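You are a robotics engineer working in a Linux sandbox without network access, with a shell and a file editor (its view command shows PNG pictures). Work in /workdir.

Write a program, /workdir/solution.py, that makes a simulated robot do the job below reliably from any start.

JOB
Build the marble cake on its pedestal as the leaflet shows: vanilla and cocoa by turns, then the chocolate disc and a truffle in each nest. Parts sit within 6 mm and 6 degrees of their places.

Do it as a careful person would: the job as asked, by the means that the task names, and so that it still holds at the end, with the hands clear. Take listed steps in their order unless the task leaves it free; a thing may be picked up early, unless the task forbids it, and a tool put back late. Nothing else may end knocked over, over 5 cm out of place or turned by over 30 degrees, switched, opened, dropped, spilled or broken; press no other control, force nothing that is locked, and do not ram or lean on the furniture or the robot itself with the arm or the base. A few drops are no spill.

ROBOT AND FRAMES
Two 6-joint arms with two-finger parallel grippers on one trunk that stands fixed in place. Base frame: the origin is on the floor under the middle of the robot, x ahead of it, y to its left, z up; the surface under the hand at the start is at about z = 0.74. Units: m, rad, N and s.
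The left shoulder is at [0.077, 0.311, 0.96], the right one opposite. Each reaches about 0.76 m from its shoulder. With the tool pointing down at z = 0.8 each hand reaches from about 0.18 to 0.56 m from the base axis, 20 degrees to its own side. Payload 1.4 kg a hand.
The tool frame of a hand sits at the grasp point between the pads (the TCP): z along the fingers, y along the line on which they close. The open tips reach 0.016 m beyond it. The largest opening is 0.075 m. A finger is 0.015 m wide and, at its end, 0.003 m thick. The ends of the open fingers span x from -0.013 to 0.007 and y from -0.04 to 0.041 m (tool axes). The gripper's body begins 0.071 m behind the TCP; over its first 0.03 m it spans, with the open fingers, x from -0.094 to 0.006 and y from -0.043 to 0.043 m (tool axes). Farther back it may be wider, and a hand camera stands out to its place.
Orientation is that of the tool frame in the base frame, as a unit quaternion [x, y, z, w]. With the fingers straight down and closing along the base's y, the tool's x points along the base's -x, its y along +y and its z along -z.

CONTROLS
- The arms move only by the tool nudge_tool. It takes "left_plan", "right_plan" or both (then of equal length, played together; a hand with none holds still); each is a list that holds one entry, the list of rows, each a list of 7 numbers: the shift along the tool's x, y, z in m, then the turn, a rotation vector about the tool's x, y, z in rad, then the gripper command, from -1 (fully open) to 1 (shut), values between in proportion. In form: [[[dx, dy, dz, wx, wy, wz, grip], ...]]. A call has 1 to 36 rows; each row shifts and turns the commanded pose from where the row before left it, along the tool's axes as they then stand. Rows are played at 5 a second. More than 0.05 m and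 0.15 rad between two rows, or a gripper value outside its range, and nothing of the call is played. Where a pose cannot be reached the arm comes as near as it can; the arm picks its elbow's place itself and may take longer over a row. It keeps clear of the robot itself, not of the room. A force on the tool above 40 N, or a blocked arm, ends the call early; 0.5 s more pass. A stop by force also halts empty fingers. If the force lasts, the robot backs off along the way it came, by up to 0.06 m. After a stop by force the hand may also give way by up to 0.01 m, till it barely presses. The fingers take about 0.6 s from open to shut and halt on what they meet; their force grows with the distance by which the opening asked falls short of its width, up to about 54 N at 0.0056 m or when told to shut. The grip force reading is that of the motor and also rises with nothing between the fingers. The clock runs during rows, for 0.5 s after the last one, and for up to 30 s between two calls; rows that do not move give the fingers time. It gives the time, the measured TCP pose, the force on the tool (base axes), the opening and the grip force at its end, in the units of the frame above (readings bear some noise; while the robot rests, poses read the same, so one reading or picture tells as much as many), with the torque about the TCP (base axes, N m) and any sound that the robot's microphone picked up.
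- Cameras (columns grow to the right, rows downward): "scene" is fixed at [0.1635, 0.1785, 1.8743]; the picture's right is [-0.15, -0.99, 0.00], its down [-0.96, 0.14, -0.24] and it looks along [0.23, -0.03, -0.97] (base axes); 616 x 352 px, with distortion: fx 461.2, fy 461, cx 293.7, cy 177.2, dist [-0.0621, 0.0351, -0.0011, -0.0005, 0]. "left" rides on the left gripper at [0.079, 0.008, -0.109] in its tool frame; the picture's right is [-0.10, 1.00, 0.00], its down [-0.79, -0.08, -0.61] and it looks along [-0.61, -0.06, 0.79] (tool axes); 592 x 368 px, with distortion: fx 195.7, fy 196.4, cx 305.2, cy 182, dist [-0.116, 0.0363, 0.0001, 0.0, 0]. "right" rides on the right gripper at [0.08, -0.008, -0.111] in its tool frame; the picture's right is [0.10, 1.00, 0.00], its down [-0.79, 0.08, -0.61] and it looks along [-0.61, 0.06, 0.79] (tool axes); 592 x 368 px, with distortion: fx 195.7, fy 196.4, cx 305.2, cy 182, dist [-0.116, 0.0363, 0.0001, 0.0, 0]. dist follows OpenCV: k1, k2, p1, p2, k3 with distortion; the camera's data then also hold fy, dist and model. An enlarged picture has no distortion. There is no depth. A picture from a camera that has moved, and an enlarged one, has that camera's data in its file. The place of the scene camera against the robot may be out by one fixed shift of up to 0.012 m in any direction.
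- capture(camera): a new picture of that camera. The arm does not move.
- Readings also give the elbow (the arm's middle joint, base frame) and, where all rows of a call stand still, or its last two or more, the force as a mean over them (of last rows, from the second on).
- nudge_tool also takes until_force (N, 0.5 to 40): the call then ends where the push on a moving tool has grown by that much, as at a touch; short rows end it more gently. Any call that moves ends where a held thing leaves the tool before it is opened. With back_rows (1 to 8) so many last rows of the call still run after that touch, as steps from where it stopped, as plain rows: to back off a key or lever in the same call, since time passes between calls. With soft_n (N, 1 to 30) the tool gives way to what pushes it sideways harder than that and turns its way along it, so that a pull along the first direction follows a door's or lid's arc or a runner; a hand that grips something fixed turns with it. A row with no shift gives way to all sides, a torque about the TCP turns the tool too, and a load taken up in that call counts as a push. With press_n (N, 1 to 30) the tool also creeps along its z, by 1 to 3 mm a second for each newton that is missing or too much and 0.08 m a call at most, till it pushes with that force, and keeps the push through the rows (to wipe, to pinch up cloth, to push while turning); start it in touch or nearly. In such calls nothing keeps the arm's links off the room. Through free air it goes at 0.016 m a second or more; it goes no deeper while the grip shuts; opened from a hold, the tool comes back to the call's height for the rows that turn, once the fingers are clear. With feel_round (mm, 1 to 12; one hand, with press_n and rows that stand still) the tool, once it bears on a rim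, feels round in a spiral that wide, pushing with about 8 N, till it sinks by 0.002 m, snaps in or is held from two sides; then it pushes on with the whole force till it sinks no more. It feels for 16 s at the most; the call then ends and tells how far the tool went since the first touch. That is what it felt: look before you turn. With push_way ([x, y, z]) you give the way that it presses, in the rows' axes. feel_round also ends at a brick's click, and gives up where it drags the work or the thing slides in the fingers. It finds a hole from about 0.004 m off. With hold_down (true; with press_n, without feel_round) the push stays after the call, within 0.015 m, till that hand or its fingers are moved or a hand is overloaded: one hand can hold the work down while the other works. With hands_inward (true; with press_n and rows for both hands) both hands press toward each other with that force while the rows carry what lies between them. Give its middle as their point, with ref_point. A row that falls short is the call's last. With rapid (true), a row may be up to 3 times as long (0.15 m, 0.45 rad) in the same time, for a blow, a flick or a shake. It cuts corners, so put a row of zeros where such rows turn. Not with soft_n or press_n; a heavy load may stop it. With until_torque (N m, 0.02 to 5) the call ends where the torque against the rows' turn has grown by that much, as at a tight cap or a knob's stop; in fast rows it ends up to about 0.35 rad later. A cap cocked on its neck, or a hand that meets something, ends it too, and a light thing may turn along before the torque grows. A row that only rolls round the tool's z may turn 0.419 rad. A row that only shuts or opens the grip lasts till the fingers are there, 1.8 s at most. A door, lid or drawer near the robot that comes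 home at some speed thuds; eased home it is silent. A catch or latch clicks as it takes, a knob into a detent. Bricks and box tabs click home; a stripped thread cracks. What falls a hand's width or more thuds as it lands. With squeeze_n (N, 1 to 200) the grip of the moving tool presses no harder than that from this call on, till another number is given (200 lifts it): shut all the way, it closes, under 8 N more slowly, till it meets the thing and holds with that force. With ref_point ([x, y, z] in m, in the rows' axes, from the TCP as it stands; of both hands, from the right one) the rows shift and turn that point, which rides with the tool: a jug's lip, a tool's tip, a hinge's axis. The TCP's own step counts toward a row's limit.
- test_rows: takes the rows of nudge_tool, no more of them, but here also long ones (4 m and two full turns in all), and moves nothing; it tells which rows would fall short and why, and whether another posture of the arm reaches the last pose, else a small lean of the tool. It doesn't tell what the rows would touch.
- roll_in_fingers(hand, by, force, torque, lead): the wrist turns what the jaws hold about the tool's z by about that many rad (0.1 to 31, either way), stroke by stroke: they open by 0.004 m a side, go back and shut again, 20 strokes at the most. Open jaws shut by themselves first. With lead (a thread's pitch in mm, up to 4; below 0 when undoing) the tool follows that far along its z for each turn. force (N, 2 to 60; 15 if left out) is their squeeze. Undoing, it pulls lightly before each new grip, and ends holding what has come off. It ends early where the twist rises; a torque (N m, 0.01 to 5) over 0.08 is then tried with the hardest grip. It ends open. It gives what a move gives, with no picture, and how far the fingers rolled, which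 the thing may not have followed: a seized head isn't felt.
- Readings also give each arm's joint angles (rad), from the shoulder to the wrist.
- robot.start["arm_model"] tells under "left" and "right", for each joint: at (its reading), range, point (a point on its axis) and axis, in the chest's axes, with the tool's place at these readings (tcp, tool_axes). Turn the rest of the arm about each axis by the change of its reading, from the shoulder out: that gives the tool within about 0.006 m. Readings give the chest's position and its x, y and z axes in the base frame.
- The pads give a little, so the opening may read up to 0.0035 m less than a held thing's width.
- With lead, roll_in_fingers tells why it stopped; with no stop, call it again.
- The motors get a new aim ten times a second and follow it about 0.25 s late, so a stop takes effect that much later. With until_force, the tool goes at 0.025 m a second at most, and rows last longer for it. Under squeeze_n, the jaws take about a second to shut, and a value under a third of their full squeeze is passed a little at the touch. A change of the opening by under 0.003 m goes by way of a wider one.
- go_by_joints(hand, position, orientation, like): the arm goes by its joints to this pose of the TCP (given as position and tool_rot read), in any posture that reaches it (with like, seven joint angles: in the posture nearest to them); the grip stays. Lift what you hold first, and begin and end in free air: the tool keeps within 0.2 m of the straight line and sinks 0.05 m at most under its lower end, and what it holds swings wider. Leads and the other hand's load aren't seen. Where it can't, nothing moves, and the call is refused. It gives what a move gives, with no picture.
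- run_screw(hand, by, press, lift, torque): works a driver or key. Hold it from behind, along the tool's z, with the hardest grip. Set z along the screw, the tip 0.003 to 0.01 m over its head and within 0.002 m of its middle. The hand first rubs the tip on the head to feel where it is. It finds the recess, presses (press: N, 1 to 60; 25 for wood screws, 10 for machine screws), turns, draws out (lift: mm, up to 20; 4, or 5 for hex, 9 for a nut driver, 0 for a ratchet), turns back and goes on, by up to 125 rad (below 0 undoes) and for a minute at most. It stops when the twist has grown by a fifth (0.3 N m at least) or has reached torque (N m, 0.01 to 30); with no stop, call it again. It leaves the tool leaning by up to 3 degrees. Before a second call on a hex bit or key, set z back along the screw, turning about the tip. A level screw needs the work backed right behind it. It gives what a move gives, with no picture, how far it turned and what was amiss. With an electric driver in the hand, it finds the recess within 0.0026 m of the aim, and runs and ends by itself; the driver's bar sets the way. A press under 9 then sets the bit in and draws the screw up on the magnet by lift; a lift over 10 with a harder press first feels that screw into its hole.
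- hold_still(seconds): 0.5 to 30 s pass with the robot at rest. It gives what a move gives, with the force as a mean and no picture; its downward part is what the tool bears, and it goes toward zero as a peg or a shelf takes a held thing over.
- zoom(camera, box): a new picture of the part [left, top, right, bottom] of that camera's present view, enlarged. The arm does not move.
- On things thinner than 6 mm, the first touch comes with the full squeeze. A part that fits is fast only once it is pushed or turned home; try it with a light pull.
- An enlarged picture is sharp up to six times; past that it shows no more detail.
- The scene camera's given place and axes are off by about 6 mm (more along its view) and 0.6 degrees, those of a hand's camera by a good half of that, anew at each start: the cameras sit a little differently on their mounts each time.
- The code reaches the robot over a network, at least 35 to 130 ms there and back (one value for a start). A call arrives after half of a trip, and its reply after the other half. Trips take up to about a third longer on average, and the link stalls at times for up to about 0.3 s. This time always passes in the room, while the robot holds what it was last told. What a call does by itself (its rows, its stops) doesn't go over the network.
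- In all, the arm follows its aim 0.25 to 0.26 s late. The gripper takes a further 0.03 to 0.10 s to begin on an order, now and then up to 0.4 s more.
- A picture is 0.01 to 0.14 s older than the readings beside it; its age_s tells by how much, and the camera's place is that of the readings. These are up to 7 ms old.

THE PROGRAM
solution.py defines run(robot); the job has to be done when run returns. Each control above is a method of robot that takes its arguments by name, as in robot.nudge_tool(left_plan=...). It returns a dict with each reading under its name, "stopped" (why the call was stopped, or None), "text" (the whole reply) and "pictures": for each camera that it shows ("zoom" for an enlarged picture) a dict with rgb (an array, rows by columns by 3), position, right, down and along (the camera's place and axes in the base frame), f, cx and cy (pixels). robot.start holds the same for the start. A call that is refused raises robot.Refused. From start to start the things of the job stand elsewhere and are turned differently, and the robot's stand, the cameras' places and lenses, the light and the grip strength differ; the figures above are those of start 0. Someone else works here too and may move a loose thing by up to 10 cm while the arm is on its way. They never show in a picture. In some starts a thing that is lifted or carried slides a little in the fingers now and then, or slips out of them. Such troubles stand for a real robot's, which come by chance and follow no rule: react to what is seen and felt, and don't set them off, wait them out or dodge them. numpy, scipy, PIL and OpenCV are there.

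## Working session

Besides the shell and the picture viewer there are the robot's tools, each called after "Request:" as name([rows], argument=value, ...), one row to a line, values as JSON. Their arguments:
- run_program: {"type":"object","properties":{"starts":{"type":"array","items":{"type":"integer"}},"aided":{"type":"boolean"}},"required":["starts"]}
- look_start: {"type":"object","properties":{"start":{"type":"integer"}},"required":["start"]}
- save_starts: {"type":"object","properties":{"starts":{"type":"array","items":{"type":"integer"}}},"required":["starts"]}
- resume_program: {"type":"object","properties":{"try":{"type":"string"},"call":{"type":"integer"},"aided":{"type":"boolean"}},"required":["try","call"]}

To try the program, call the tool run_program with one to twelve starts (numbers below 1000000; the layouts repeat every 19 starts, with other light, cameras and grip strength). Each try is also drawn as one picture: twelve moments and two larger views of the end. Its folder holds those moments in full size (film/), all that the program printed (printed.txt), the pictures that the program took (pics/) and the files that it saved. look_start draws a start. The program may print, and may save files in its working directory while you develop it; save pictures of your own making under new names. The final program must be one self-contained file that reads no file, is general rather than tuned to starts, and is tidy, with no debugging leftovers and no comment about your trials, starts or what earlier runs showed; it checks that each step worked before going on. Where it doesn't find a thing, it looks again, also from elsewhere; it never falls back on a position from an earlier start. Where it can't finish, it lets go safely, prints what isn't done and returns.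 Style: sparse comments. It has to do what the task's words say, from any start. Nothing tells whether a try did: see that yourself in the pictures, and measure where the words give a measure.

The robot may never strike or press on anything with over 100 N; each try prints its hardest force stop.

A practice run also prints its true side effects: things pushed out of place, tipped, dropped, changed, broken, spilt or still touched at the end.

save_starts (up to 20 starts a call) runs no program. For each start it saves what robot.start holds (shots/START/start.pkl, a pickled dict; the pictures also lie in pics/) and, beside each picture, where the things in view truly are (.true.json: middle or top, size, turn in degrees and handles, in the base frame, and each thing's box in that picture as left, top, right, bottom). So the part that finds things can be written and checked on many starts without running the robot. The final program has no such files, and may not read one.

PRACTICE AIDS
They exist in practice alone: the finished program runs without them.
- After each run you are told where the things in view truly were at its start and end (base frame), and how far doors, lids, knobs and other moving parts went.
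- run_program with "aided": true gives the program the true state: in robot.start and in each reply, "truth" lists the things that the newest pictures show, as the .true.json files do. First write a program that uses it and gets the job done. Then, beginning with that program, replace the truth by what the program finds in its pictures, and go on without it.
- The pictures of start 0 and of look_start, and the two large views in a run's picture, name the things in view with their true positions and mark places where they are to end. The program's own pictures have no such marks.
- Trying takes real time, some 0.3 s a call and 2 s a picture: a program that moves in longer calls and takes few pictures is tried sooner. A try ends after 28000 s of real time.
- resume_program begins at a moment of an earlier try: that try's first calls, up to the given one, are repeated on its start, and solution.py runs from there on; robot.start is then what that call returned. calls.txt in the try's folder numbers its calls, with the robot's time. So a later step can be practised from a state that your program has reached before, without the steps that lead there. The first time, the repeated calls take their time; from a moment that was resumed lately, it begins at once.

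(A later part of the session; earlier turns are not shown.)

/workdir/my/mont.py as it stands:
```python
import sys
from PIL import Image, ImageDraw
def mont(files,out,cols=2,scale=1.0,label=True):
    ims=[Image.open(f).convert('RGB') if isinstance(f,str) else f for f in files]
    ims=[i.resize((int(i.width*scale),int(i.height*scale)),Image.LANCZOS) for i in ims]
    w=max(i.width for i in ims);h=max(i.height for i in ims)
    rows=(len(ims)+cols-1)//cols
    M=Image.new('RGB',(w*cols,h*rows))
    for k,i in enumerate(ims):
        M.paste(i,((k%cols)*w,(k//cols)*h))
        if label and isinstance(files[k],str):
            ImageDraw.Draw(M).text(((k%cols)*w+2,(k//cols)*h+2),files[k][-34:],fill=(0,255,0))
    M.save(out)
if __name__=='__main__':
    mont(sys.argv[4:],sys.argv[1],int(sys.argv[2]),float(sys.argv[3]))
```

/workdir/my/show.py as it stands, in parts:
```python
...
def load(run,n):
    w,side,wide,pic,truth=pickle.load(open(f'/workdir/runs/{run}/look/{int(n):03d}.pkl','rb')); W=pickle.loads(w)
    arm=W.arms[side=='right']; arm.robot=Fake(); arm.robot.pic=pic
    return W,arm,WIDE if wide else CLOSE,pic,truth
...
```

```bash
cd /workdir; cat src/5_job.py src/dev.py
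```

```text
# The job. Tolerances are for a twist: across twice, height, tilt twice, turn.

SQUEEZE = 16
FINGER_ROOM, RELEASE_ROOM = 0.014, 0.009
AT_GRASP = np.array([0.0015, 0.0015, 0.0012, 0.035, 0.035, 0.06])
OVER_SEAT = np.array([0.001, 0.001, 0.002, 0.03, 0.03, 0.06])
AT_RELEASE = np.array([0.0011, 0.0011, 0.0013, 0.035, 0.035, 0.06])
# Places to look from: the hand, its swing and its distance from the shoulder.
LOOKOUTS = [("left", -0.6, 0.39), ("left", 0.0, 0.27), ("left", 0.5, 0.39),
            ("right", 0.6, 0.39), ("right", 0.3, 0.27), ("right", -0.05, 0.39),
            ("right", 0.25, 0.39), ("right", 0.75, 0.29), ("left", 0.7, 0.26), ("left", 0.9, 0.39),
            ("left", -0.1, 0.39), ("left", -0.7, 0.29), ("right", -0.3, 0.27), ("right", -0.45, 0.39)]
Grasp = namedtuple("Grasp", "cost tool anchor tilt")


def pad_anchor(tilt, depth):
    """Middle of the pads at a depth above their lowest corner, with the tool tilted outward."""
    corner, edge, taper = np.array([0.0057, 0, 0.016]), 0.0136, 0.675
    above = depth - edge * np.sin(tilt)
    far = edge * np.cos(tilt) + above * np.tan(taper - tilt) if above > 0 else depth / np.tan(tilt)
    return corner + ry(tilt) @ [(depth * np.tan(tilt) - far) / 2, 0, -depth]


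class Baker:
    def __init__(self, robot):
        self.robot = robot
        self.left, self.right = Arm(robot, "left"), Arm(robot, "right")
        self.world = World([self.left, self.right])

    # Planning

    def pose_cost(self, arm, tool, hand, skip):
        q = arm.solve(tool)
        room = min(arm.chain.room(q), arm.chain.room(arm.solve(raised(tool, 0.04))))
        if room < 0.03 or q[2] > 2.5:
            return np.inf
        gaps = self.world.gaps(apply(tool, hand), skip)
        if gaps.min() < -0.002:
            return np.inf
        return 3 * np.sum(ramp(gaps, 0.012, 0) ** 2) + ramp(room, 0.3, 0) ** 2 + 0.3 * q[5] ** 2 + q[4] ** 2

    def best_turn(self, arm, part, hold, seat):
        """The cost and the turn about the seat's axis with which the part is best put there."""
        count = len(NESTS) if part.kind is DISC else 24
        hand = hand_points(part.kind.width + RELEASE_ROOM)
        turns = [pose(rz(k * 2 * np.pi / count)) for k in range(count)]
        costs = [self.pose_cost(arm, seat @ turn @ inv(hold), hand, part) for turn in turns]
        return min(costs), turns[np.argmin(costs)]

    def best_grasp(self, arm, part, seat):
        kind, best = part.kind, Grasp(np.inf, None, None, 0)
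        opening = kind.width + FINGER_ROOM
        hand = hand_points(opening)
        tips = hand[hand[:, 2] > 0.015]
        from_rim = CELL * cv2.distanceTransform(1 - (self.world.ground > 0.3).astype(np.uint8), cv2.DIST_L2, 3)
        x, y, _ = part.pose[:3, 3] - arm.chain.base
        for tilt, side in itertools.product((0.1, 0.0, 0.2, 0.3, 0.4, 0.5, 0.6, 0.7, 0.8), {-kind.off_axis, kind.off_axis}):
            base, anchor = 8 * (tilt - 0.1) ** 2, pad_anchor(tilt, kind.depth)
            options = []
            for heading in np.arctan2(y, x) + np.arange(-1.75, 1.8, 0.25) if base < best.cost else ():
                axes = leaning(part.pose[:3, 2]) @ rz(heading) @ ry(-tilt) @ DOWN
                pinch = apply(part.pose, UP * (kind.tips + kind.depth)) + side * axes[:, 1]
                tool = pose(axes, pinch - axes @ anchor)
                cells = np.clip((apply(tool, tips) - GRID[0, 0])[:, :2] / CELL + 0.5, 0, np.array(from_rim.shape) - 1)
                on_rim = ramp(from_rim[tuple(cells.astype(int).T)].min(), 0.008, 0) * (kind is TRUFFLE)
                options.append(Grasp(base + 2 * on_rim + self.pose_cost(arm, tool, hand, part), tool, anchor, tilt))
            for option in sorted(options, key=lambda grasp: grasp.cost)[:4 if kind is DISC else 1]:
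                if option.cost < best.cost:
                    cost = option.cost + self.best_turn(arm, part, inv(option.tool) @ part.pose, seat)[0]
                    best = min(best, option._replace(cost=cost), key=lambda grasp: grasp.cost)
        return best

    def free_spot(self, part):
        """A bare place on the table that both hands reach."""
        smooth = (self.world.ground < 0.2).astype(np.uint8)
        room = CELL * cv2.distanceTransform(np.pad(smooth, 1), cv2.DIST_L2, 3)[1:-1, 1:-1] - part.kind.radius
        cost = 20 * ramp(room, 0.012, -0.01)
        for thing in self.world.standing:
            if thing is not part:
                gap = norm(GRID[..., :2] - thing.pose[:2, 3], axis=-1) - thing.kind.radius - part.kind.radius
                cost += 40 * ramp(gap, 0.03, 0) ** 2
        for arm in (self.left, self.right):
            cost += 300 * np.maximum(norm(GRID[..., :2] - arm.chain.base[:2], axis=-1) - 0.38, 0) ** 2
        cost += ramp(GRID[..., 0], 0.32, 0.2) * 3
        return pose(origin=GRID[np.unravel_index(cost.argmin(), cost.shape)] + 0.003 * UP)

    def seat(self, index):
        """Where the part with that number in the recipe belongs."""
        built, kind = self.world.built, RECIPE[index][0]
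        if self.world.pedestal.pose is None:
            raise Setback("the pedestal is not where it was")
        if kind is TRUFFLE:
            disc = built[RECIPE.index((DISC, MARBLED))]
            nests = sorted(apply(disc.pose, NESTS), key=lambda nest: -nest[1])
            return pose(origin=nests[index - RECIPE.index((TRUFFLE, PINK))] + 0.005 * UP)
        if kind in (SMALL, CORE):
            return pose(origin=built[index - 1].pose[:3, 3])
        below = built[index - 3] if index else self.world.pedestal
        return pose(origin=[*self.world.pedestal.pose[:2, 3], below.pose[2, 3] + below.kind.height])

    # Moves

    def travel(self, arm, goal):
        """Swings the hand to the goal, as high as it must to pass over everything."""
        points = hand_points(max(arm.gap, arm.opening))
        if arm.held:
            kind = arm.held.kind
            rims = [rz(a)[0] * r for a in np.arange(24) * np.pi / 12 for r in np.linspace(kind.hole, kind.radius, 4)]
            points = np.vstack([points, apply(arm.hold, rims)])
        first, last = arm.links, arm.solve(goal)
        count = int(max(abs(last - first).max() / 0.1, norm(twist(goal, arm.tool)[:3]) / 0.025)) + 2
        way = [arm.tool_at(first + (last - first) * share) for share in np.linspace(0, 1, count)]
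        lifts = np.zeros(count)
        for i in range(1, count - 1):
            while lifts[i] < 0.25 and self.world.gaps(apply(raised(way[i], lifts[i]), points)).min() < 0.016:
                lifts[i] += 0.005
        rows_apart = np.maximum(abs(np.arange(count) - np.arange(count)[:, None]) - 1, 0)
        lifts = np.max(lifts - 0.02 * rows_apart, 1)
        way = ([raised(way[0], lift) for lift in np.arange(0.015, lifts[0], 0.015)]
               + [raised(tool, lift) for tool, lift in zip(way, lifts)][int(lifts[0] == 0):]
               + [raised(way[-1], lift) for lift in np.arange(0, lifts[-1], 0.015)[::-1]])
        arm.drive([arm.solve(tool) for tool in way])

    def overlook(self, arm, swing, out):
        axes = rz(swing)
        place = [*(arm.chain.base + out * axes[:, 0])[:2], TABLE + 0.2]
        self.travel(arm, pose(axes @ ry(0.39 - out) @ DOWN, place))

    def make_way(self, for_arm):
        other, swing = (self.right, -0.2) if for_arm is self.left else (self.left, 0.2)
        if other.q[0] / swing < -0.5:
            self.overlook(other, swing, 0.3)

    def search(self, wanted):
        """Looks where the wanted things were last seen, then all over the table, until they are found."""
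        lookouts = []
        for thing in wanted:
            if thing.pose is None and thing.last_pose is not None:
                arm = self.left if thing.last_pose[1, 3] > -0.03 else self.right
                x, y, _ = thing.last_pose[:3, 3] - arm.chain.base
                lookouts.append((arm.side, np.arctan2(y, x), np.clip(np.hypot(x, y) - 0.02, 0.26, 0.39)))
        for side, swing, out in lookouts + LOOKOUTS:
            if all(thing.pose is not None for thing in wanted):
                break
            arm = getattr(self, side)
            self.make_way(arm)
            self.overlook(arm, swing, out)
            self.world.look(arm, WIDE)

    def pick(self, arm, part, seat):
        kind, world = part.kind, self.world
        self.make_way(arm)
        arm.gap = kind.width + FINGER_ROOM
        for attempt in range(5):
            if part.pose is None:
                raise Setback(f"the {part} is not where it was")
            grasp = self.best_grasp(arm, part, seat)
            if grasp.tool is None:
                raise Setback(f"the {arm.side} hand has no way to take the {part}")
            hover = raised(grasp.tool, kind.top - kind.tips + 0.022)
            if attempt and arm.within(np.eye(4), hover, np.repeat([0.012, 0.12], 3)):
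                break
            self.travel(arm, hover)
            world.look(arm, WIDE)
        else:
            raise Setback(f"the hand did not get over the {part}")
        pads = pose(origin=grasp.anchor)
        on_part = inv(part.pose) @ grasp.tool @ pads
        arm.settle(pads, raised(part.pose @ on_part, kind.top - kind.tips + 0.005), 2 * AT_GRASP, 2)
        world.look(arm, WIDE if kind.radius > 0.03 else CLOSE)
        if part.pose is None or apart(part.pose @ on_part, arm.tool @ pads) > 0.005:
            raise Setback(f"the {part} is not where it was")
        arm.settle(pads, raised(part.pose @ on_part, 0.002), AT_GRASP, 1)
        arm.settle(pads, part.pose @ on_part, AT_GRASP, 4)
        if not arm.within(pads, part.pose @ on_part, 2.5 * AT_GRASP):
            raise Setback(f"the fingers did not get round the {part}")
        arm.set_gap(0, squeeze_n=SQUEEZE)
        if abs(arm.opening - kind.width) > 0.005:
            raise Setback(f"the fingers missed the {part}")
        arm.held, arm.hold = part, inv(arm.tool) @ part.pose
        arm.hold[1, 3] -= (arm.hold @ on_part)[1, 3]
        lever = carried(arm.hold[:3, 3] - grasp.anchor)
        arm.hold_cov = lever @ np.diag(np.square([0.001, 0.0007, 0.0007, 0.025, 0.02, 0.04])) @ lever.T
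        arm.glide(raised(arm.tool, 0.02))
        self.check_hold(arm)

    def check_hold(self, arm):
        part = arm.held
        if abs(arm.opening - part.kind.width) > 0.005:
            raise Setback(f"the {part} has slipped from the fingers")
        self.world.look(arm, CLOSE if part.kind is TRUFFLE else WIDE)

    def place(self, arm, seat, rim):
        """Lowers the held part into seat(), past a rim of that height, and lets go."""
        part, world = arm.held, self.world
        nested = world.built[len(world.built) // 3 * 3:] if rim else []

        def release_height():
            tips = apply(inv(arm.hold), hand_points(arm.opening))[:, 2].min()
            return max(rim + 0.0028 - tips, 0.0013)

        def goal(height):
            return raised(seat() @ turn, height)

        cost, turn = self.best_turn(arm, part, arm.hold, raised(seat(), release_height()))
        if cost == np.inf:
            raise Setback(f"the {arm.side} hand has no way to put down the {part}")
        self.travel(arm, goal(rim + 0.02) @ inv(arm.hold))
        self.check_hold(arm)
        for _ in range(4):
            arm.settle(arm.hold, goal(rim + 0.0035), OVER_SEAT, 6 if rim else 1)
            self.check_hold(arm)
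            if arm.within(arm.hold, goal(rim + 0.0035), OVER_SEAT * (1.3 if rim else 3)):
                break
        else:
            raise Setback(f"the {part} did not come to rest over its place")
        end = goal(release_height())
        if rim > 0.01:
            arm.settle(arm.hold, goal(rim - 0.006), OVER_SEAT, 1)
            if (arm.tool @ arm.hold)[2, 3] > goal(rim - 0.003)[2, 3]:
                raise Setback(f"the {part} caught on the rim")
            end[:2, 3] = world.pedestal.pose[:2, 3]  # draws a layer that lies off centre back to the middle
        arm.settle(arm.hold, end, AT_RELEASE, 6)
        world.doubt(nested)
        self.check_hold(arm)
        if not arm.within(arm.hold, end, 3 * AT_RELEASE):
            raise Setback(f"the {part} did not go into its place")
        arm.set_gap(part.kind.width + RELEASE_ROOM)
        arm.held = None
        world.put(part, pose(goal(0)[:3, :3], [*part.pose[:2, 3], goal(0)[2, 3]]), spread(0.002, 0.001, 0.02, 0.05))
        world.doubt(nested)
        arm.glide(raised(arm.tool, part.kind.top - part.kind.tips + 0.02))
        world.look(arm, WIDE)

    def recover(self):
        """Frees the hands after a setback."""
        for arm in (self.left, self.right):
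            if arm.gap == 0:
                arm.play([arm.aim] * 2)
            if arm.held and abs(arm.opening - arm.held.kind.width) > 0.005:
                arm.held.pose = arm.tool @ arm.hold
                arm.held.forget()
                arm.held = None
            if arm.gap == 0 and not arm.held:
                arm.set_gap(arm.opening + RELEASE_ROOM)
            if arm.tool[2, 3] < TABLE + 0.17:
                arm.glide(raised(arm.tool, 0.04))
            if not arm.aim_known:
                arm.take_aim()

    def put_aside(self, arm):
        spot = self.free_spot(arm.held)
        self.make_way(arm)
        self.place(arm, lambda: spot, 0)

    def fetch(self, index):
        """Gets the part for that step of the recipe into the left hand."""
        world, kind = self.world, RECIPE[index][0]
        choices = [part for part in world.known if (part.kind, part.colour) == RECIPE[index] and part not in world.built]
        if not choices:
            raise Setback("it was not found")
        part = min(choices, key=lambda thing: norm(thing.pose[:2, 3] - self.left.chain.base[:2]))
        seat = raised(self.seat(index), max(kind.rim - kind.tips + 0.003, 0))
        grasp = self.best_grasp(self.left, part, seat)
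        if part.pose[1, 3] < 0.1 and (grasp.tool is None or grasp.tilt > 0.35):
            spot = self.free_spot(part)
            if self.best_grasp(self.right, part, spot).cost < grasp.cost:
                self.pick(self.right, part, spot)
                self.put_aside(self.right)
        self.pick(self.left, part, seat)

    def add(self, index):
        world = self.world
        if self.right.held:
            self.put_aside(self.right)
        self.search(world.things)
        if not self.left.held:
            self.fetch(index)
        part = self.left.held
        self.place(self.left, lambda: self.seat(index), part.kind.rim)
        if part.pose is None or norm(twist(part.pose, self.seat(index))[:3]) > 0.004:
            raise Setback(f"the {part} does not sit in its place")
        world.built.append(part)

    def build(self):
        for arm in (self.right, self.left):
            arm.take_aim()
            arm.calibrate()
        setbacks = 0
        while len(self.world.built) < len(RECIPE):
            try:
                if setbacks:
                    self.recover()
                self.add(len(self.world.built))
                setbacks = 0
            except Setback:
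                setbacks += 1
                if setbacks == 4:
                    raise
        self.overlook(self.left, 0.2, 0.3)


def run(robot):
    Baker(robot).build()


# ---- development logging (not part of the final program) ----
import os, time, pickle, traceback
np.set_printoptions(precision=1, suppress=True, linewidth=200)
cv2.setNumThreads(1)
class Dev: t=0; n=0; f=None; notes=[]; pic=None; depth=0; truth=None
def log(*a):
    Dev.f.write(f'{Dev.t:6.1f} #{Dev.n:<4d}'+'  '*Dev.depth+' '.join(map(str,a))+'\n'); Dev.f.flush()
def short(t): return {'pedestal':'P','large ring':'L','small ring':'s','core':'c','disc':'D','truffle':'t'}[t.kind.name]+{VANILLA:'v',COCOA:'c'}.get(t.colour,'')+str((t.slot.start-54)//6)
class Proxy:
    def __init__(s,r): s._r=r; s.start=r.start; s.Refused=r.Refused
    def __reduce__(s): return (dict,())
    def __getattr__(s,k):
        if k.startswith('_'): raise AttributeError(k)
        def call(**kw):
            try: r=getattr(s._r,k)(**kw)
            except Exception as e: log('REFUSED',k,e); raise
            Dev.n+=1; Dev.t=r.get('time',Dev.t)
            if k=='zoom': Dev.pic=r['pictures']['zoom']; Dev.truth=r.get('truth')
            else:
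                Dev.r=r
                ex=[l for l in r['text'].split('\n') if not l.startswith(('time','left_','right_','chest')) and 'joints allow' not in l]
                if ex or r['stopped']: log('TEXT',r['stopped'],ex)
            return r
        return call
def wrap(cls,name,before=None,after=None,indent=False):
    f=getattr(cls,name)
    def g(*a,**k):
        c=before(*a,**k) if before else None
        Dev.depth+=indent
        try: r=f(*a,**k)
        except Setback as e:
            if not hasattr(e,'seen'): e.seen=1; log('SETBACK',e)
            raise
        finally: Dev.depth-=indent
        if after: after(r,c,*a,**k)
        return r
    setattr(cls,name,g)
def overlay(W,view,rgb,k=1.5):
    im=cv2.resize((255*(rgb/255)**.7).astype(np.uint8),None,fx=k,fy=k,interpolation=cv2.INTER_CUBIC)
    for t in W.known:
        o=view.outline(t,t.pose,W.known)
        if len(o.points)<2: continue
        r,px,ok=view.edges(o,.002)
        for p,g in zip(view.project(o.points),ok&(abs(r)<1.2*px+4e-4)): cv2.circle(im,tuple(np.round((p+.5)*k-.5).astype(int)),1,(0,255,0) if g else (255,0,255),-1)
    return im
def install():
    def look0(W,arm,box): Dev.notes=[]; Dev.hidden=None; return pickle.dumps(W),arm.errors.copy(),arm.hold,time.process_time(),set(W.known)
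    def look1(view,c,W,arm,box):
        e=arm.error_model(arm.q)[1]@(arm.errors-c[1]); cpu=time.process_time()-c[3]
        ch=['+'+short(t)+str(1e3*t.pose[:3,3]) for t in W.known if t not in c[4]]+['LOST '+short(t) for t in c[4] if t.pose is None]
        log('look',arm.side[0],'W' if box is WIDE else 'C','%.1fs'%cpu,1e3*e,*(['hold',1e3*twist(arm.hold,c[2])] if arm.held else []),*Dev.notes,*ch)
        pickle.dump((c[0],arm.side,box is WIDE,Dev.pic,Dev.truth),open(f'look/{Dev.n:03d}.pkl','wb'))
    wrap(World,'look',look0,look1)
    wrap(World,'measure',None,lambda m,c,W,arm,view,t,ex: m.count and Dev.notes.append(f'{short(t)}{"" if ex is STILL else "*"}:{m.share:.2f}/{merit(m):.2f}/{m.count}'.replace('0.','.')))
    def held0(W,arm,view):
        f=view.fit
        def fit(*a):
            m=f(*a); Dev.notes.append(f'H:{m.share:.2f}/{merit(m):.2f}/{m.count}'.replace('0.','.')); return m
        view.fit=fit
    wrap(World,'follow_held',held0,lambda r,c,W,arm,view: delattr(view,'fit'))
    wrap(Arm,'calibrate',None,lambda r,c,a: log('mount',a.side,1e3*twist(inv(a.given_mount)@a.mount,np.eye(4)),'white',a.white))
    def drive0(a,w): Dev.d=(a.links,w[-1],a.lead); return dict(side=a.side,q=a.q,lead=a.lead,slack=a.slack.copy(),links=a.links,w=np.array(w),held=a.held and a.held.kind.name)
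    wrap(Arm,'drive',drive0,lambda r,c,a,w: pickle.dump(dict(c,q1=a.q,lead1=a.lead,links1=a.links,r={k:v for k,v in Dev.r.items() if k!='truth'},n=Dev.n),open('drive.pkl','ab')))
    wrap(Arm,'adjust',lambda a,p,g,t: twist(a.tool@p,g),lambda r,c,a,p,g,t: log('adj',1e3*c,'->',1e3*twist(a.tool@p,g),'want',np.round(1e3*(Dev.d[1]-Dev.d[0])),'miss',1e3*(a.links-Dev.d[1]),'lead',np.round(1e3*Dev.d[2]),np.round(1e3*a.lead)))
    wrap(Arm,'glide',None,lambda r,c,a,T,*k: log('glide',1e3*twist(a.tool,T),'open',a.opening))
    wrap(Arm,'set_gap',None,lambda r,c,a,g,**k: log('gap',round(g,4),a.opening,Dev.r[a.side+'_grip_force']))
    wrap(Baker,'travel',None,lambda r,c,B,a,T: log('travel',a.side[0],1e3*T[:3,3],'err',1e3*twist(a.tool,T),'q',np.round(a.q,2).tolist(),'open',a.opening))
    wrap(Baker,'best_grasp',lambda *a: time.process_time(),lambda g,c,B,a,p,s: log('grasp',a.side[0],short(p),round(g.cost,2),g.tilt,'%.1fs'%(time.process_time()-c)))
    wrap(Baker,'pick',lambda B,a,p,s: log('PICK',a.side,short(p),1e3*p.pose[:3,3],round(1e3*lean(p.pose))),indent=True)
    wrap(Baker,'place',lambda B,a,s,*k: (log('PLACE',a.side,1e3*s()[:3,3]),a.held)[1],lambda r,p,B,a,s,*k: log('PLACED',short(p),None if p.pose is None else (1e3*(p.pose-s())[:3,3],round(1e3*lean(p.pose)))),indent=True)
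real_run=run
def run(robot):
    os.makedirs('look',exist_ok=True); Dev.f=open('log.txt','w'); install()
    try: real_run(Proxy(robot))
    except Exception: log(traceback.format_exc()); print(traceback.format_exc()[-80:])
    log('END cpu',time.process_time())
```

```bash
cd /workdir; ls runs; ls runs/008_start23 runs/008_start23/film; cat my/lg.sh my/show.py my/ed.py my/tr.py; grep -E "LOST|SETBACK|TEXT|REFUSED|PLACED" runs/008_start23/log.txt | cut -c1-220
```

```text
002_start0
003_start8
004_start0
004_start15
004_start5
004_start9
005_start0
005_start15
005_start21
005_start31
005_start5
005_start9
006_start0
006_start5
007_start5
008_start20
008_start23
008_start29
008_start34
008_start37
008_start40
runs/008_start23:
calls.txt
drive.pkl
film
film.png
log.txt
look
pics
printed.txt
solution.py

runs/008_start23/film:
00_0s.png
01_39s.png
02_67s.png
03_105s.png
04_153s.png
05_194s.png
06_278s.png
07_346s.png
08_478s.png
09_657s.png
10_734s.png
11_856s.png
# lg.sh run from to [width]
awk -v a=$2 -v b=$3 '{n=substr($2,2)+0} n>=a && n<=b' /workdir/runs/$1/log.txt | tr -s ' ' | sed -E 's/ miss .*//; s/\[ /[/g' | cut -c1-${4:-200}
import sys,pickle; sys.path[:0]=['/workdir','/workdir/my']
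import cakedev as C
from cakedev import *
from mont import *
class Fake:
    def zoom(s,camera,box): return {'pictures':{'zoom':s.pic}}
def load(run,n):
    w,side,wide,pic,truth=pickle.load(open(f'/workdir/runs/{run}/look/{int(n):03d}.pkl','rb')); W=pickle.loads(w)
    arm=W.arms[side=='right']; arm.robot=Fake(); arm.robot.pic=pic
    return W,arm,WIDE if wide else CLOSE,pic,truth
def replay(run,n,k=1.5,verbose=True):
    W,arm,box,pic,truth=load(run,n); W.map_ground=lambda v:None; f=W.measure; notes=[]
    def m(arm,view,t,ex):
        r=f(arm,view,t,ex)
        if r.count: notes.append(f'{short(t)}{"" if ex is STILL else "*"}:{r.share:.2f}/{merit(r):.2f}/{r.count}')
        return r
    W.measure=m; view=W.look(arm,box)
    if verbose: print(run,n,*notes)
    im=overlay(W,view,pic['rgb'],k); cv2.putText(im,f'{run} {n}',(5,15),0,.5,(255,255,0))
    return Image.fromarray(im)
if __name__=='__main__':
    out=[]; run=None; items=[]
    for a in sys.argv[1:]:
        if '_' in a: run=a
        else: items.append((run,a))
    mont([replay(r,n,1.5 if len(items)<=4 else 1) for r,n in items],'/workdir/my/a.png',min(len(items),2 if len(items)<=4 else 3))
import re
def sub(f,old,new):
    f='/workdir/src/'+f; s=open(f).read(); assert s.count(old)==1,(f,s.count(old),old[:70]); open(f,'w').write(s.replace(old,new))
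def method(f,name,new):
    f='/workdir/src/'+f; s=open(f).read()
    m=list(re.finditer(r'^    def %s\(.*?\n(?=\n    (?:def |@|# )|\n\n\S|\n*\Z)'%name,s,re.S|re.M)); assert len(m)==1,(name,len(m))
    open(f,'w').write(s[:m[0].start()]+new.strip('\n')+'\n'+s[m[0].end():])
import sys,glob; sys.path[:0]=['/workdir/my']
from show import *
run=sys.argv[1]; last={}
fs=sorted(glob.glob(f'/workdir/runs/{run}/look/*.pkl'),key=lambda f:int(f.split('/')[-1][:-4])); P=None
for f,g in zip(fs,fs[1:]):
    n=f.split('/')[-1][:-4]; truth=load(run,n)[4]; W=load(run,g.split('/')[-1][:-4])[0]
    for t in truth:
        if 'pedestal' in t['name']: P=np.array(t['centre'])
    for b in W.built:
        o=[t for t in truth if b.kind.name.split()[0] in t['name'] and 'tray' not in t['name'] and abs(t['foot_top_z'][0]-b.pose[2,3])<.008 and norm(t['centre'][:2]-b.pose[:2,3])<.025]
        if o:
            d=np.round(1e3*(o[0]['centre']-P)[:2])
            if short(b) not in last or abs(d-last[short(b)]).max()>0: print(n,short(b),'true',d,'est',1e3*(b.pose-W.pedestal.pose)[:3,3],end='; ')
            last[short(b)]=d
print()
  43.0 #36    SETBACK the hand did not get over the large ring (vanilla)
  67.0 #55  PLACED Lv2 (array([-1.2,  0.6,  0.3]), 4)
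  95.9 #79  PLACED sc5 (array([-0.2,  1.3,  0.4]), 3)
 121.0 #100 PLACED cv8 (array([0.4, 0.5, 0.1]), 1)
 149.3 #119   SETBACK the core (vanilla) caught on the rim
 161.1 #131 PLACED cv8 (array([-0.4, -0.7, -0.1]), 1)
 185.2 #152 PLACED Lc3 (array([ 0.5, -0.2,  0.1]), 1)
 212.5 #172 PLACED sv6 (array([0.7, 0.5, 0.3]), 1)
 243.2 #197 PLACED cc9 (array([-1.1, -1.5, -0.3]), 2)
 273.9 #220 PLACED cc9 (array([-0.8, -0.8, -0.4]), 1)
 300.6 #240 PLACED Lv4 (array([-0.2, -0.3,  0.1]), 1)
 305.0 #242   look l W 0.1s [-0.1  0.1 -0.4  0.4  0.8  0.9] P0:.94/.94/34 Lv2:1.00/1.00/13 sc7:1.00/1.00/131 t11:.99/.99/69 t13:.99/.99/88 t14:1.00/1.00/14 t15:.11/.11/28 t15*:.11/.11/28 LOST t15
 334.2 #267 PLACED sc7 (array([-0.1,  0.9,  0.8]), 2)
 363.2 #291 PLACED cv10 (array([-0.9, -1.1,  0.1]), 2)
 380.1 #301   SETBACK the fingers did not get round the core (vanilla)
 408.1 #325 PLACED cv10 (array([ 0.3, -0.1, -0.3]), 2)
 433.9 #346 PLACED D1 (array([0.1, 0.3, 0.2]), 3)
 459.3 #363 PLACED t14 (array([0.7, 0.3, 0.2]), 2)
 492.7 #388 PLACED t14 (array([ 0.1, -0. ,  0.2]), 1)
 521.6 #411 PLACED t11 (array([ 0.1, -0.1,  0.1]), 1)
 553.5 #434 PLACED t11 (array([0.7, 0.1, 0.3]), 2)
 582.0 #455 PLACED t12 (array([0.7, 0.9, 0.2]), 1)
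 612.2 #477 PLACED t12 (array([ 0.6, -0.6,  0.6]), 2)
 640.3 #499 PLACED t13 (array([-0.1, -1.5, -0.1]), 0)
 675.4 #526 PLACED t13 (array([0.4, 0.2, 0.3]), 2)
 702.8 #539   SETBACK the truffle (pink) has slipped from the fingers
 714.8 #545 look l W 0.3s [-0.1  0.4 -0.1  0.4  0.3  0.4] P0:.01/.01/94 P0*:.01/.01/93 D1:.00/.00/75 D1*:.00/.00/75 Lv2:.00/.00/46 Lv2*:.00/.00/46 Lc3:.00/.00/40 Lc3*:.00/.00/40 Lv4:.00/.00/33 Lv4*:.00/.00/33 t13:.00/.00
```

```bash
cd /workdir; sh my/lg.sh 008_start23 526 560 260; sed -n 530,548p runs/008_start23/calls.txt | cut -c1-200; cat runs/008_start23/printed.txt | head -50
```

```text
 675.4 #526 look l W 0.1s [0.1 -0.4 0.1 -1.2 -0.7 -0.5] P0:.87/.87/95 D1:.89/.88/217 Lv2:.79/.79/29 Lc3:.76/.76/33 Lv4:.86/.86/29 t11:.99/.99/72 t12:.84/.84/69 t13:.86/.86/63 t14:.98/.98/64
 675.4 #526 PLACED t13 (array([0.4, 0.2, 0.3]), 2)
 675.4 #526 grasp l t15 inf 0 0.1s
 675.4 #526 grasp r t15 2.32 0.3 0.2s
 675.4 #526 PICK right t15 [576.2 -275.4 740. ] 0
 678.9 #527 travel l [353.9 359.7 940. ] err [-3.3 0.4 0.3 -4. 7.2 -4.2] q [0.21, 0.39, 1.29, -1.56, -0.03, -0.04] open 0.0302
 678.9 #527 grasp r t15 2.32 0.3 0.2s
 682.5 #528 travel r [572.5 -275.6 801.3] err [-0.3 0. 0.7 -1.4 -3.9 0.2] q [0.05, 0.99, 0.82, -2.13, -0.02, -0.07] open 0.0347
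 682.5 #529 look r W 0.0s [0. -0.1 -0.1 -0.1 0.2 0.1] t15:1.00/1.00/80
 682.5 #529 grasp r t15 2.32 0.3 0.2s
 684.5 #530 adj [-0.2 -0.2 18. -3.3 -4.3 0.3] -> [3.6 0. 3.4 -2.2 -7.7 0.2] want [0. 38. 0. -27. 0. 0.]
 685.9 #531 adj [3.6 0. 3.4 -2.2 -7.7 0.2] -> [-1.4 0.4 -1.1 -4.1 5.2 0.3] want [0. 0. 12. 0. 0. 0.]
 685.9 #532 look r C 0.0s [0.3 -0.1 0.4 0.2 -0.4 -0.3] t15:1.00/.98/80
 687.8 #533 adj [-1.2 0. 19.4 -3.9 6.9 -0.3] -> [2.2 -0.2 2.5 -1.3 -1.1 -0.1] want [0. 41. 0. -37. 0. 0.]
 689.1 #534 adj [2.2 -0.2 4.5 -1.3 -1.1 -0.1] -> [-2.4 0. -0.3 -0.4 11.8 -7.3] want [0. 0. 19. -16. 0. -7.]
 690.1 #535 adj [-2.4 0. -0.3 -0.4 11.8 -7.3] -> [-0.1 0.4 0.1 -0.9 1.7 -5.5] want [0. 0. 0. -9. 0. 0.]
 696.0 #536 gap 0 0.0235 14.0
 698.1 #537 glide [-2.8 -2.4 -12.8 -13.7 17.7 -8.6] open 0.0237
 698.1 #538 look r C 0.0s [-0. 0. -0. -0. -0. 0.] hold [0.4 -1.1 0.5 2.1 -2.6 -3.2] H:.91/.89/55
 698.1 #538 PLACE right [326. 0. 743.]
 702.8 #539 travel r [323.3 -1.5 785.4] err [-3.8 4.6 2.7 4.1 -5.3 10.3] q [0.86, 0.58, 1.61, -2.52, -0.02, -0.1] open 0.0089
 702.8 #539 SETBACK the truffle (pink) has slipped from the fingers
 704.9 #541 gap 0.0091 0.0099 0.0
 706.9 #542 glide [0.9 1.2 1.7 5.5 -3. -0.2] open 0.0099
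 711.0 #543 travel r [353.9 -359.5 940. ] err [-0.6 1.2 3.3 -1.4 0.2 -6.6] q [-0.2, 0.37, 1.31, -1.61, -0.03, -0.07] open 0.0099
 714.8 #544 travel l [308.9 19.6 940. ] err [-2.5 -3.6 -0.3 -7.4 5.4 -12.6] q [-0.83, 0.63, 0.9, -1.51, -0.06, -0.06] open 0.0302
 714.8 #545 look l W 0.3s [-0.1 0.4 -0.1 0.4 0.3 0.4] P0:.01/.01/94 P0*:.01/.01/93 D1:.00/.00/75 D1*:.00/.00/75 Lv2:.00/.00/46 Lv2*:.00/.00/46 Lc3:.00/.00/40 Lc3*:.00/.00/40 Lv4:.00/.00/33 Lv4*:.00/.00/33 t13:.00/.00/23 t13*:.00/.00/23 t15:.96/.96/49 +t15[321.
 716.9 #546 travel l [381.8 79.9 940. ] err [1.7 1.4 -0.1 0.3 -1.7 4.8] q [-0.57, 0.7, 0.8, -1.48, -0.04, -0.05] open 0.0302
 716.9 #547 look l W 0.3s [-0.1 0.1 -0. 0.3 0.1 -0.4] D1:.01/.01/237 D1*:.02/-.00/224 Lv2:.00/.00/36 Lv2*:.00/.00/36 Lc3:.00/.00/38 Lc3*:.00/.00/38 Lv4:.00/-.00/36 Lv4*:.03/.03/39 t11:.00/.00/76 t11*:.00/.00/76 t12:.00/.00/65 t12*:.00/.00/65 t13:.00/.00/76 t13
 720.0 #548 travel l [329.9 300.1 940. ] err [1.9 -0.7 0.8 5. -13.4 -0.5] q [0.01, 0.31, 1.41, -1.59, -0.03, -0.04] open 0.0302
 720.0 #549 look l W 0.2s [0. -0. 0. -0.2 -0.1 0.2] D1:.01/.01/91 D1*:.03/.03/92 Lv2:.00/.00/31 Lv2*:.00/.00/31 Lc3:.03/.03/31 Lc3*:.16/.16/31 Lv4:.00/.00/30 Lv4*:.00/.00/30 t11:.00/.00/65 t11*:.00/.00/65 t13:.00/.00/51 t13*:.00/.00/51
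 723.0 #550 travel l [402.2 487.1 940. ] err [-4.1 0.8 -0.2 6. 7.7 7.3] q [0.51, 0.68, 0.82, -1.48, -0.02, -0.03] open 0.0302
 723.0 #551 look l W 0.1s [0. -0. 0. -0. -0. 0.]
 726.5 #552 travel r [381.8 -79.7 940. ] err [-3.6 4.4 -5.1 -4.6 18.9 8.1] q [0.61, 0.68, 0.85, -1.53, -0.01, -0.06] open 0.0099
 726.5 #553 look r W 0.1s [-0. 0.1 -0.1 -0.1 -0.3 0.2] Lv2:.00/.00/38 Lv2*:.00/.00/38 Lc3:.00/.00/38 Lc3*:.00/.00/38 Lv4:.04/.04/23 t15:.77/.77/48
 729.1 #554 travel r [317.8 -220.1 940. ] err [-0.6 2.1 1.1 3.4 -3.9 4.7] q [0.3, 0.28, 1.45, -1.63, -0.02, -0.06] open 0.0099
 729.1 #555 look r W 0.1s [-0.1 0.2 0.2 0.8 0.7 0.5] t15:.82/.81/72
 731.6 #556 travel r [449.4 -319.4 940. ] err [-0.5 -2.7 -1.9 0. 4.5 -5.5] q [-0.06, 0.67, 0.85, -1.54, -0.03, -0.06] open 0.0099
 731.6 #557 look r W 0.1s [0.1 0. 0. 0.5 0.4 -1.4] t15:.85/.84/26
 733.6 #558 travel r [437.8 -203.4 940. ] err [-1.2 4.2 -3.5 0.2 9.8 4.2] q [0.26, 0.67, 0.86, -1.54, -0.02, -0.07] open 0.0099
 733.6 #559 look r W 0.1s [-0.4 -0.1 0. -0.3 1.2 0.3] Lv2:.00/.00/34 Lv2*:.00/.00/34 Lc3:.00/.00/24 t15:.79/.78/72
 736.4 #560 travel r [272.1 -102.2 940. ] err [-0.1 2.4 -0.3 8.2 2.4 7.3] q [0.76, 0.34, 1.36, -1.63, -0.01, -0.05] open 0.0099
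530 684.5 s nudge_tool
531 685.9 s nudge_tool
532 686.0 s zoom
533 687.8 s nudge_tool
534 689.1 s nudge_tool
535 690.1 s nudge_tool
536 696.0 s nudge_tool
537 698.1 s nudge_tool
538 698.2 s zoom
539 702.8 s nudge_tool
540 703.8 s nudge_tool
541 704.9 s nudge_tool
542 706.9 s nudge_tool
543 711.0 s nudge_tool
544 714.8 s nudge_tool
545 714.8 s zoom
546 716.9 s nudge_tool
547 716.9 s zoom
548 720.0 s nudge_tool
edestal is not where it was")
cakedev.Setback: the pedestal is not where it was
```

View /workdir/runs/008_start23/film.png

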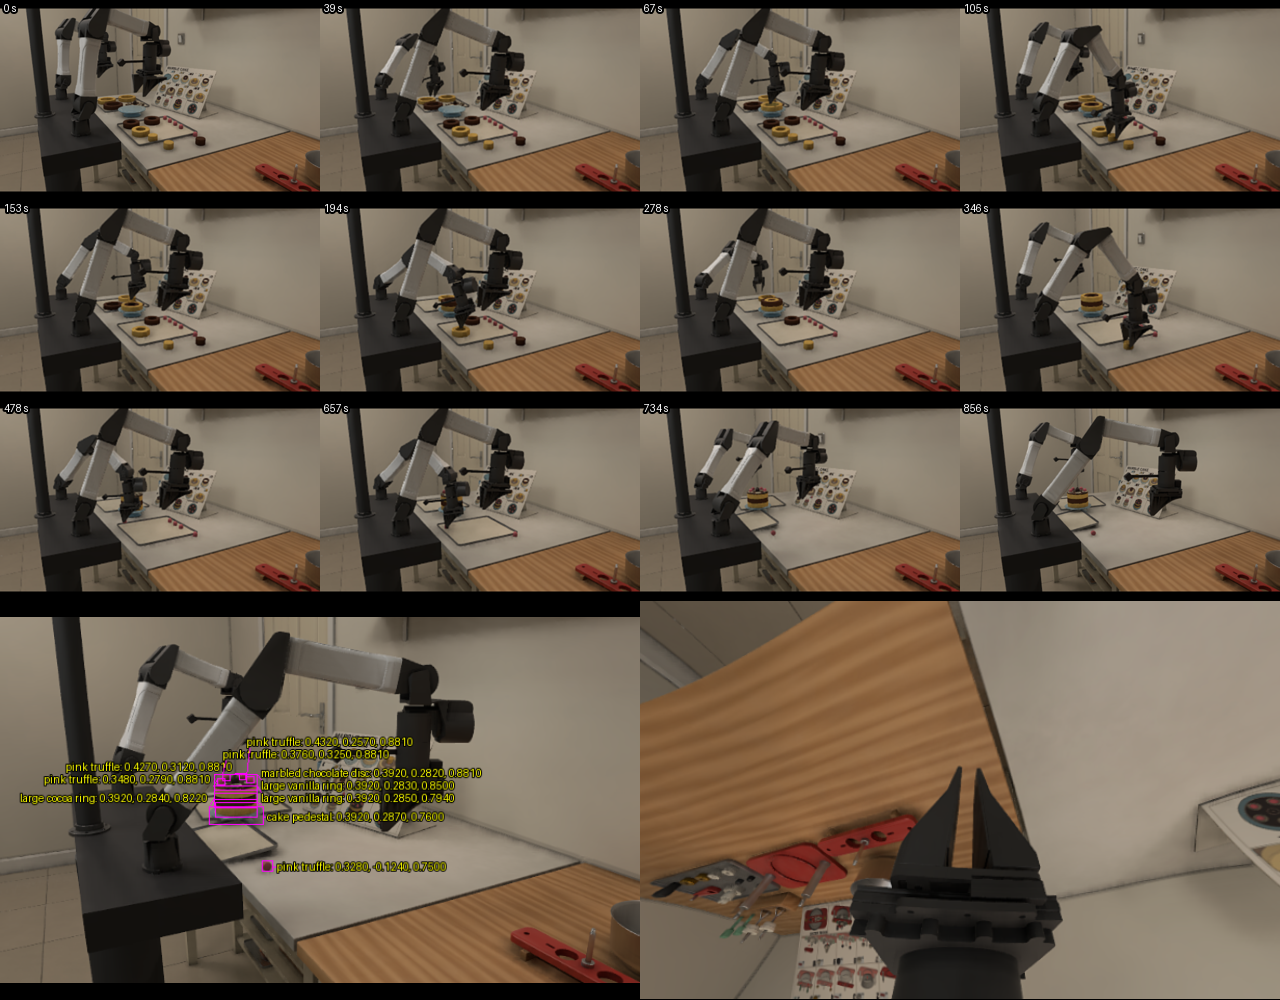

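```bash
cd /workdir; python my/show.py 008_start23 529 532 538 242
```

```text
008_start23 529 t15:1.00/1.00/80
008_start23 532 t15:1.00/0.98/80
008_start23 538
008_start23 242 P0:0.94/0.94/34 Lv2:1.00/1.00/13 sc7:1.00/1.00/131 t11:0.99/0.99/69 t13:0.99/0.99/88 t14:1.00/1.00/14 t15:0.11/0.11/28 t15*:0.11/0.11/28
```

View /workdir/my/a.png

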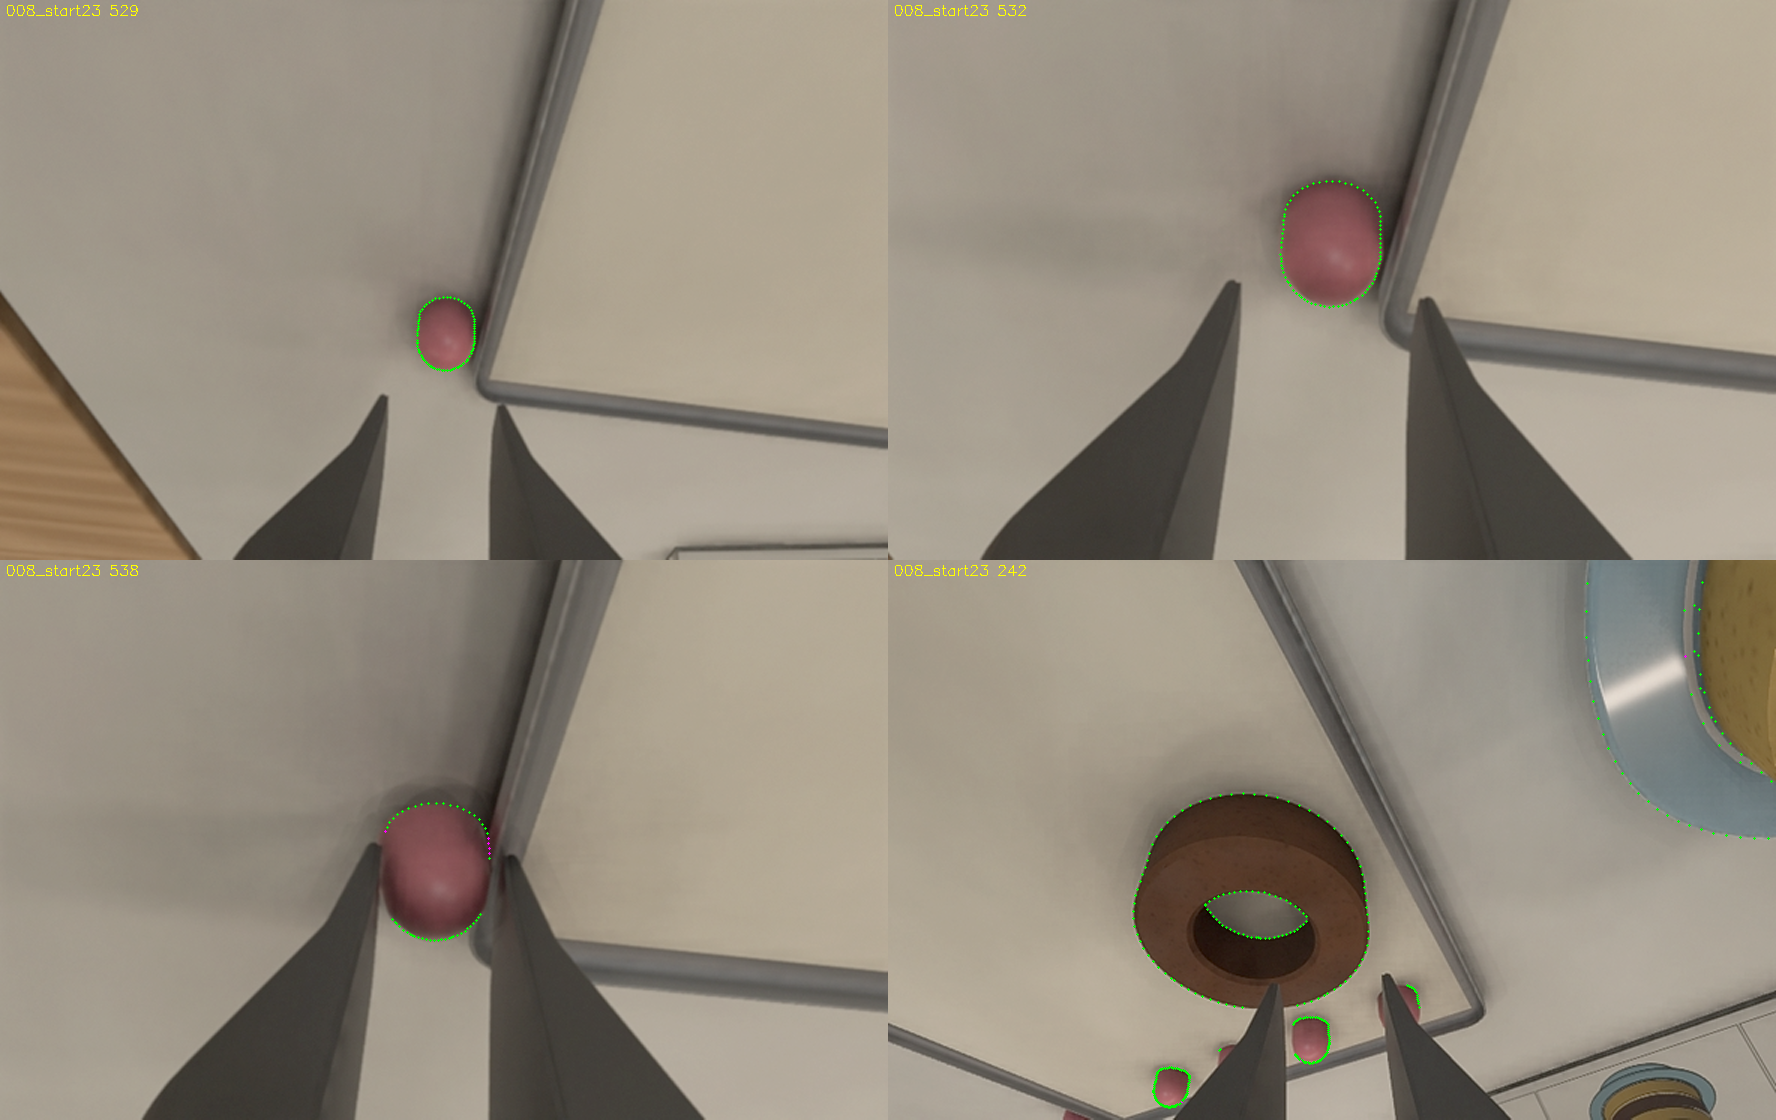

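```bash
cd /workdir; for r in 20 29 34 37 40; do echo == $r; grep -E "LOST|SETBACK|TEXT|REFUSED" runs/008_start$r/log.txt | sed -E 's/^(.{14}).*(LOST.*)/\1 \2/' | cut -c1-160 | head -12; done; ls shots | tr '\n' ' '; python - <<'E'
import json,glob
for s in range(19):
    f=glob.glob(f'/workdir/shots/{s}/*scene*.true.json')+glob.glob(f'/workdir/shots/{s}/pics/*scene*.true.json')
    if not f: continue
    d=json.load(open(f[0])); d=d if isinstance(d,list) else d.get('things',d)
    if s==0: print([t for t in d if 'tray' in t['name']][0]); print(sorted(set(t['name'] for t in d)))
    print(s,[(t['centre'][:2],t['size'],t.get('turn_deg',t.get('turn'))) for t in d if 'tray' in t['name']])
E
```

```text
== 20
  28.0 #23  lo LOST P0
 139.3 #102    LOST P0
== 29
  28.4 #23  lo LOST P0
== 34
 256.2 #197   SETBACK the core (cocoa) caught on the rim
 395.7 #308   SETBACK the disc (chocolate) is not where it was
== 37
== 40
 405.4 #304   SETBACK the hand did not get over the truffle (pink)
 420.9 #315   SETBACK the hand did not get over the truffle (pink)
 435.9 #326   SETBACK the hand did not get over the truffle (pink)
 448.9 #337   SETBACK the hand did not get over the truffle (pink)
0 1 10 11 12 13 14 15 16 17 18 2 3 4 5 6 7 8 9 Traceback (most recent call last):
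  File "<stdin>", line 6, in <module>
IndexError: list index out of range
```

```bash
cd /workdir; ls shots/0 shots/0/*/ ; python - <<'E'
import json,glob
for f in glob.glob('/workdir/shots/4/**/*.true.json',recursive=True):
    d=json.load(open(f)); print(f,type(d)); d=d if isinstance(d,list) else d.get('things',d)
    for t in d: print(str(t)[:230])
    break
E
cat my/lay.py | head -30
```

```text
shots/0:
pics
start.pkl

shots/0/pics/:
000_left.json
000_left.png
000_left.true.json
000_right.json
000_right.png
000_right.true.json
000_scene.json
000_scene.png
000_scene.true.json
/workdir/shots/4/pics/000_scene.true.json <class 'dict'>
{'name': 'cake pedestal', 'centre': [0.443, 0.175, 0.76], 'size': [0.168, 0.168, 0.04], 'yaw': -87.0, 'tilt': 0, 'foot_top_z': [0.74, 0.78], 'box': [285, 130, 336, 164]}
{'name': 'large vanilla ring', 'centre': [0.387, 0.524, 0.758], 'size': [0.13, 0.13, 0.028], 'yaw': -90.0, 'tilt': 0, 'foot_top_z': [0.744, 0.772], 'box': [276, 89, 309, 108]}
{'name': 'small cocoa ring', 'centre': [0.359, -0.025, 0.758], 'size': [0.086, 0.086, 0.028], 'yaw': -90.0, 'tilt': 0, 'foot_top_z': [0.744, 0.772], 'box': [268, 178, 298, 205]}
{'name': 'vanilla core', 'centre': [0.404, -0.33, 0.754], 'size': [0.043, 0.043, 0.028], 'yaw': -177.0, 'tilt': 0, 'foot_top_z': [0.74, 0.768], 'box': [291, 275, 311, 298]}
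{'name': 'large cocoa ring', 'centre': [0.386, 0.368, 0.758], 'size': [0.13, 0.13, 0.028], 'yaw': -90.0, 'tilt': 0, 'foot_top_z': [0.744, 0.772], 'box': [285, 107, 310, 131]}
{'name': 'small vanilla ring', 'centre': [0.359, -0.145, 0.758], 'size': [0.086, 0.086, 0.028], 'yaw': -90.0, 'tilt': 0, 'foot_top_z': [0.744, 0.772], 'box': [265, 207, 299, 239]}
{'name': 'cocoa core', 'centre': [0.546, -0.361, 0.754], 'size': [0.043, 0.043, 0.028], 'yaw': -126.0, 'tilt': 0, 'foot_top_z': [0.74, 0.768], 'box': [356, 286, 379, 310]}
{'name': 'large vanilla ring', 'centre': [0.543, 0.523, 0.758], 'size': [0.13, 0.13, 0.028], 'yaw': -90.0, 'tilt': 0, 'foot_top_z': [0.744, 0.772], 'box': [315, 89, 348, 110]}
{'name': 'small cocoa ring', 'centre': [0.479, -0.025, 0.758], 'size': [0.086, 0.086, 0.028], 'yaw': -90.0, 'tilt': 0, 'foot_top_z': [0.744, 0.772], 'box': [310, 178, 341, 205]}
{'name': 'vanilla core', 'centre': [0.377, -0.238, 0.758], 'size': [0.043, 0.043, 0.028], 'yaw': -31.0, 'tilt': 0, 'foot_top_z': [0.744, 0.772], 'box': [280, 241, 298, 261]}
{'name': 'marbled chocolate disc', 'centre': [0.542, 0.367, 0.761], 'size': [0.132, 0.132, 0.035], 'yaw': -90.0, 'tilt': 0, 'foot_top_z': [0.744, 0.779], 'box': [316, 112, 353, 132]}
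{'name': 'pink truffle', 'centre': [0.572, -0.003, 0.755], 'size': [0.022, 0.022, 0.022], 'yaw': -90.0, 'tilt': 0, 'foot_top_z': [0.744, 0.766], 'box': [353, 183, 361, 192]}
{'name': 'pink truffle', 'centre': [0.572, -0.058, 0.755], 'size': [0.022, 0.022, 0.022], 'yaw': -90.0, 'tilt': 0, 'foot_top_z': [0.744, 0.766], 'box': [355, 196, 363, 206]}
{'name': 'pink truffle', 'centre': [0.572, -0.113, 0.755], 'size': [0.022, 0.022, 0.022], 'yaw': -90.0, 'tilt': 0, 'foot_top_z': [0.744, 0.766], 'box': [358, 210, 367, 220]}
{'name': 'pink truffle', 'centre': [0.572, -0.168, 0.755], 'size': [0.022, 0.022, 0.022], 'yaw': -90.0, 'tilt': 0, 'foot_top_z': [0.744, 0.766], 'box': [360, 226, 370, 236]}
{'name': 'pink truffle', 'centre': [0.58, -0.277, 0.751], 'size': [0.022, 0.022, 0.022], 'yaw': 127.0, 'tilt': 0, 'foot_top_z': [0.74, 0.762], 'box': [370, 262, 381, 273]}
import json,pickle,numpy as np
ab={'cake pedestal':'P','large vanilla ring':'LV','large cocoa ring':'LC','small cocoa ring':'sc','small vanilla ring':'sv','vanilla core':'cv','cocoa core':'cc','marbled chocolate disc':'D','pink truffle':'t'}
def things(s):
    out=[]
    for c in('scene','left','right'):
        for t in json.load(open(f'shots/{s}/pics/000_{c}.true.json'))['things']:
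            if not any(o['name']==t['name'] and o['centre']==t['centre'] for o in out): out.append(t)
    return out
if __name__=='__main__':
  for s in range(19):
    T=things(s)
    st=pickle.load(open(f'shots/{s}/start.pkl','rb'))
    print(s,len(T),'cam',st['pictures']['scene']['position'],'f',st['pictures']['scene']['f'],'L',st['left_position'],'R',st['right_position'],st['chest position'])
    print('   ',' '.join(f"{ab.get(t['name'],t['name'])}({t['centre'][0]:.2f},{t['centre'][1]:.2f})" for t in sorted(T,key=lambda t:t['name'])))
    print('   ',{ab.get(t['name'],t['name']):(t['size'][0],t['size'][2]) for t in T}, sorted({t['foot_top_z'][0] for t in T}),{t['tilt'] for t in T})
```

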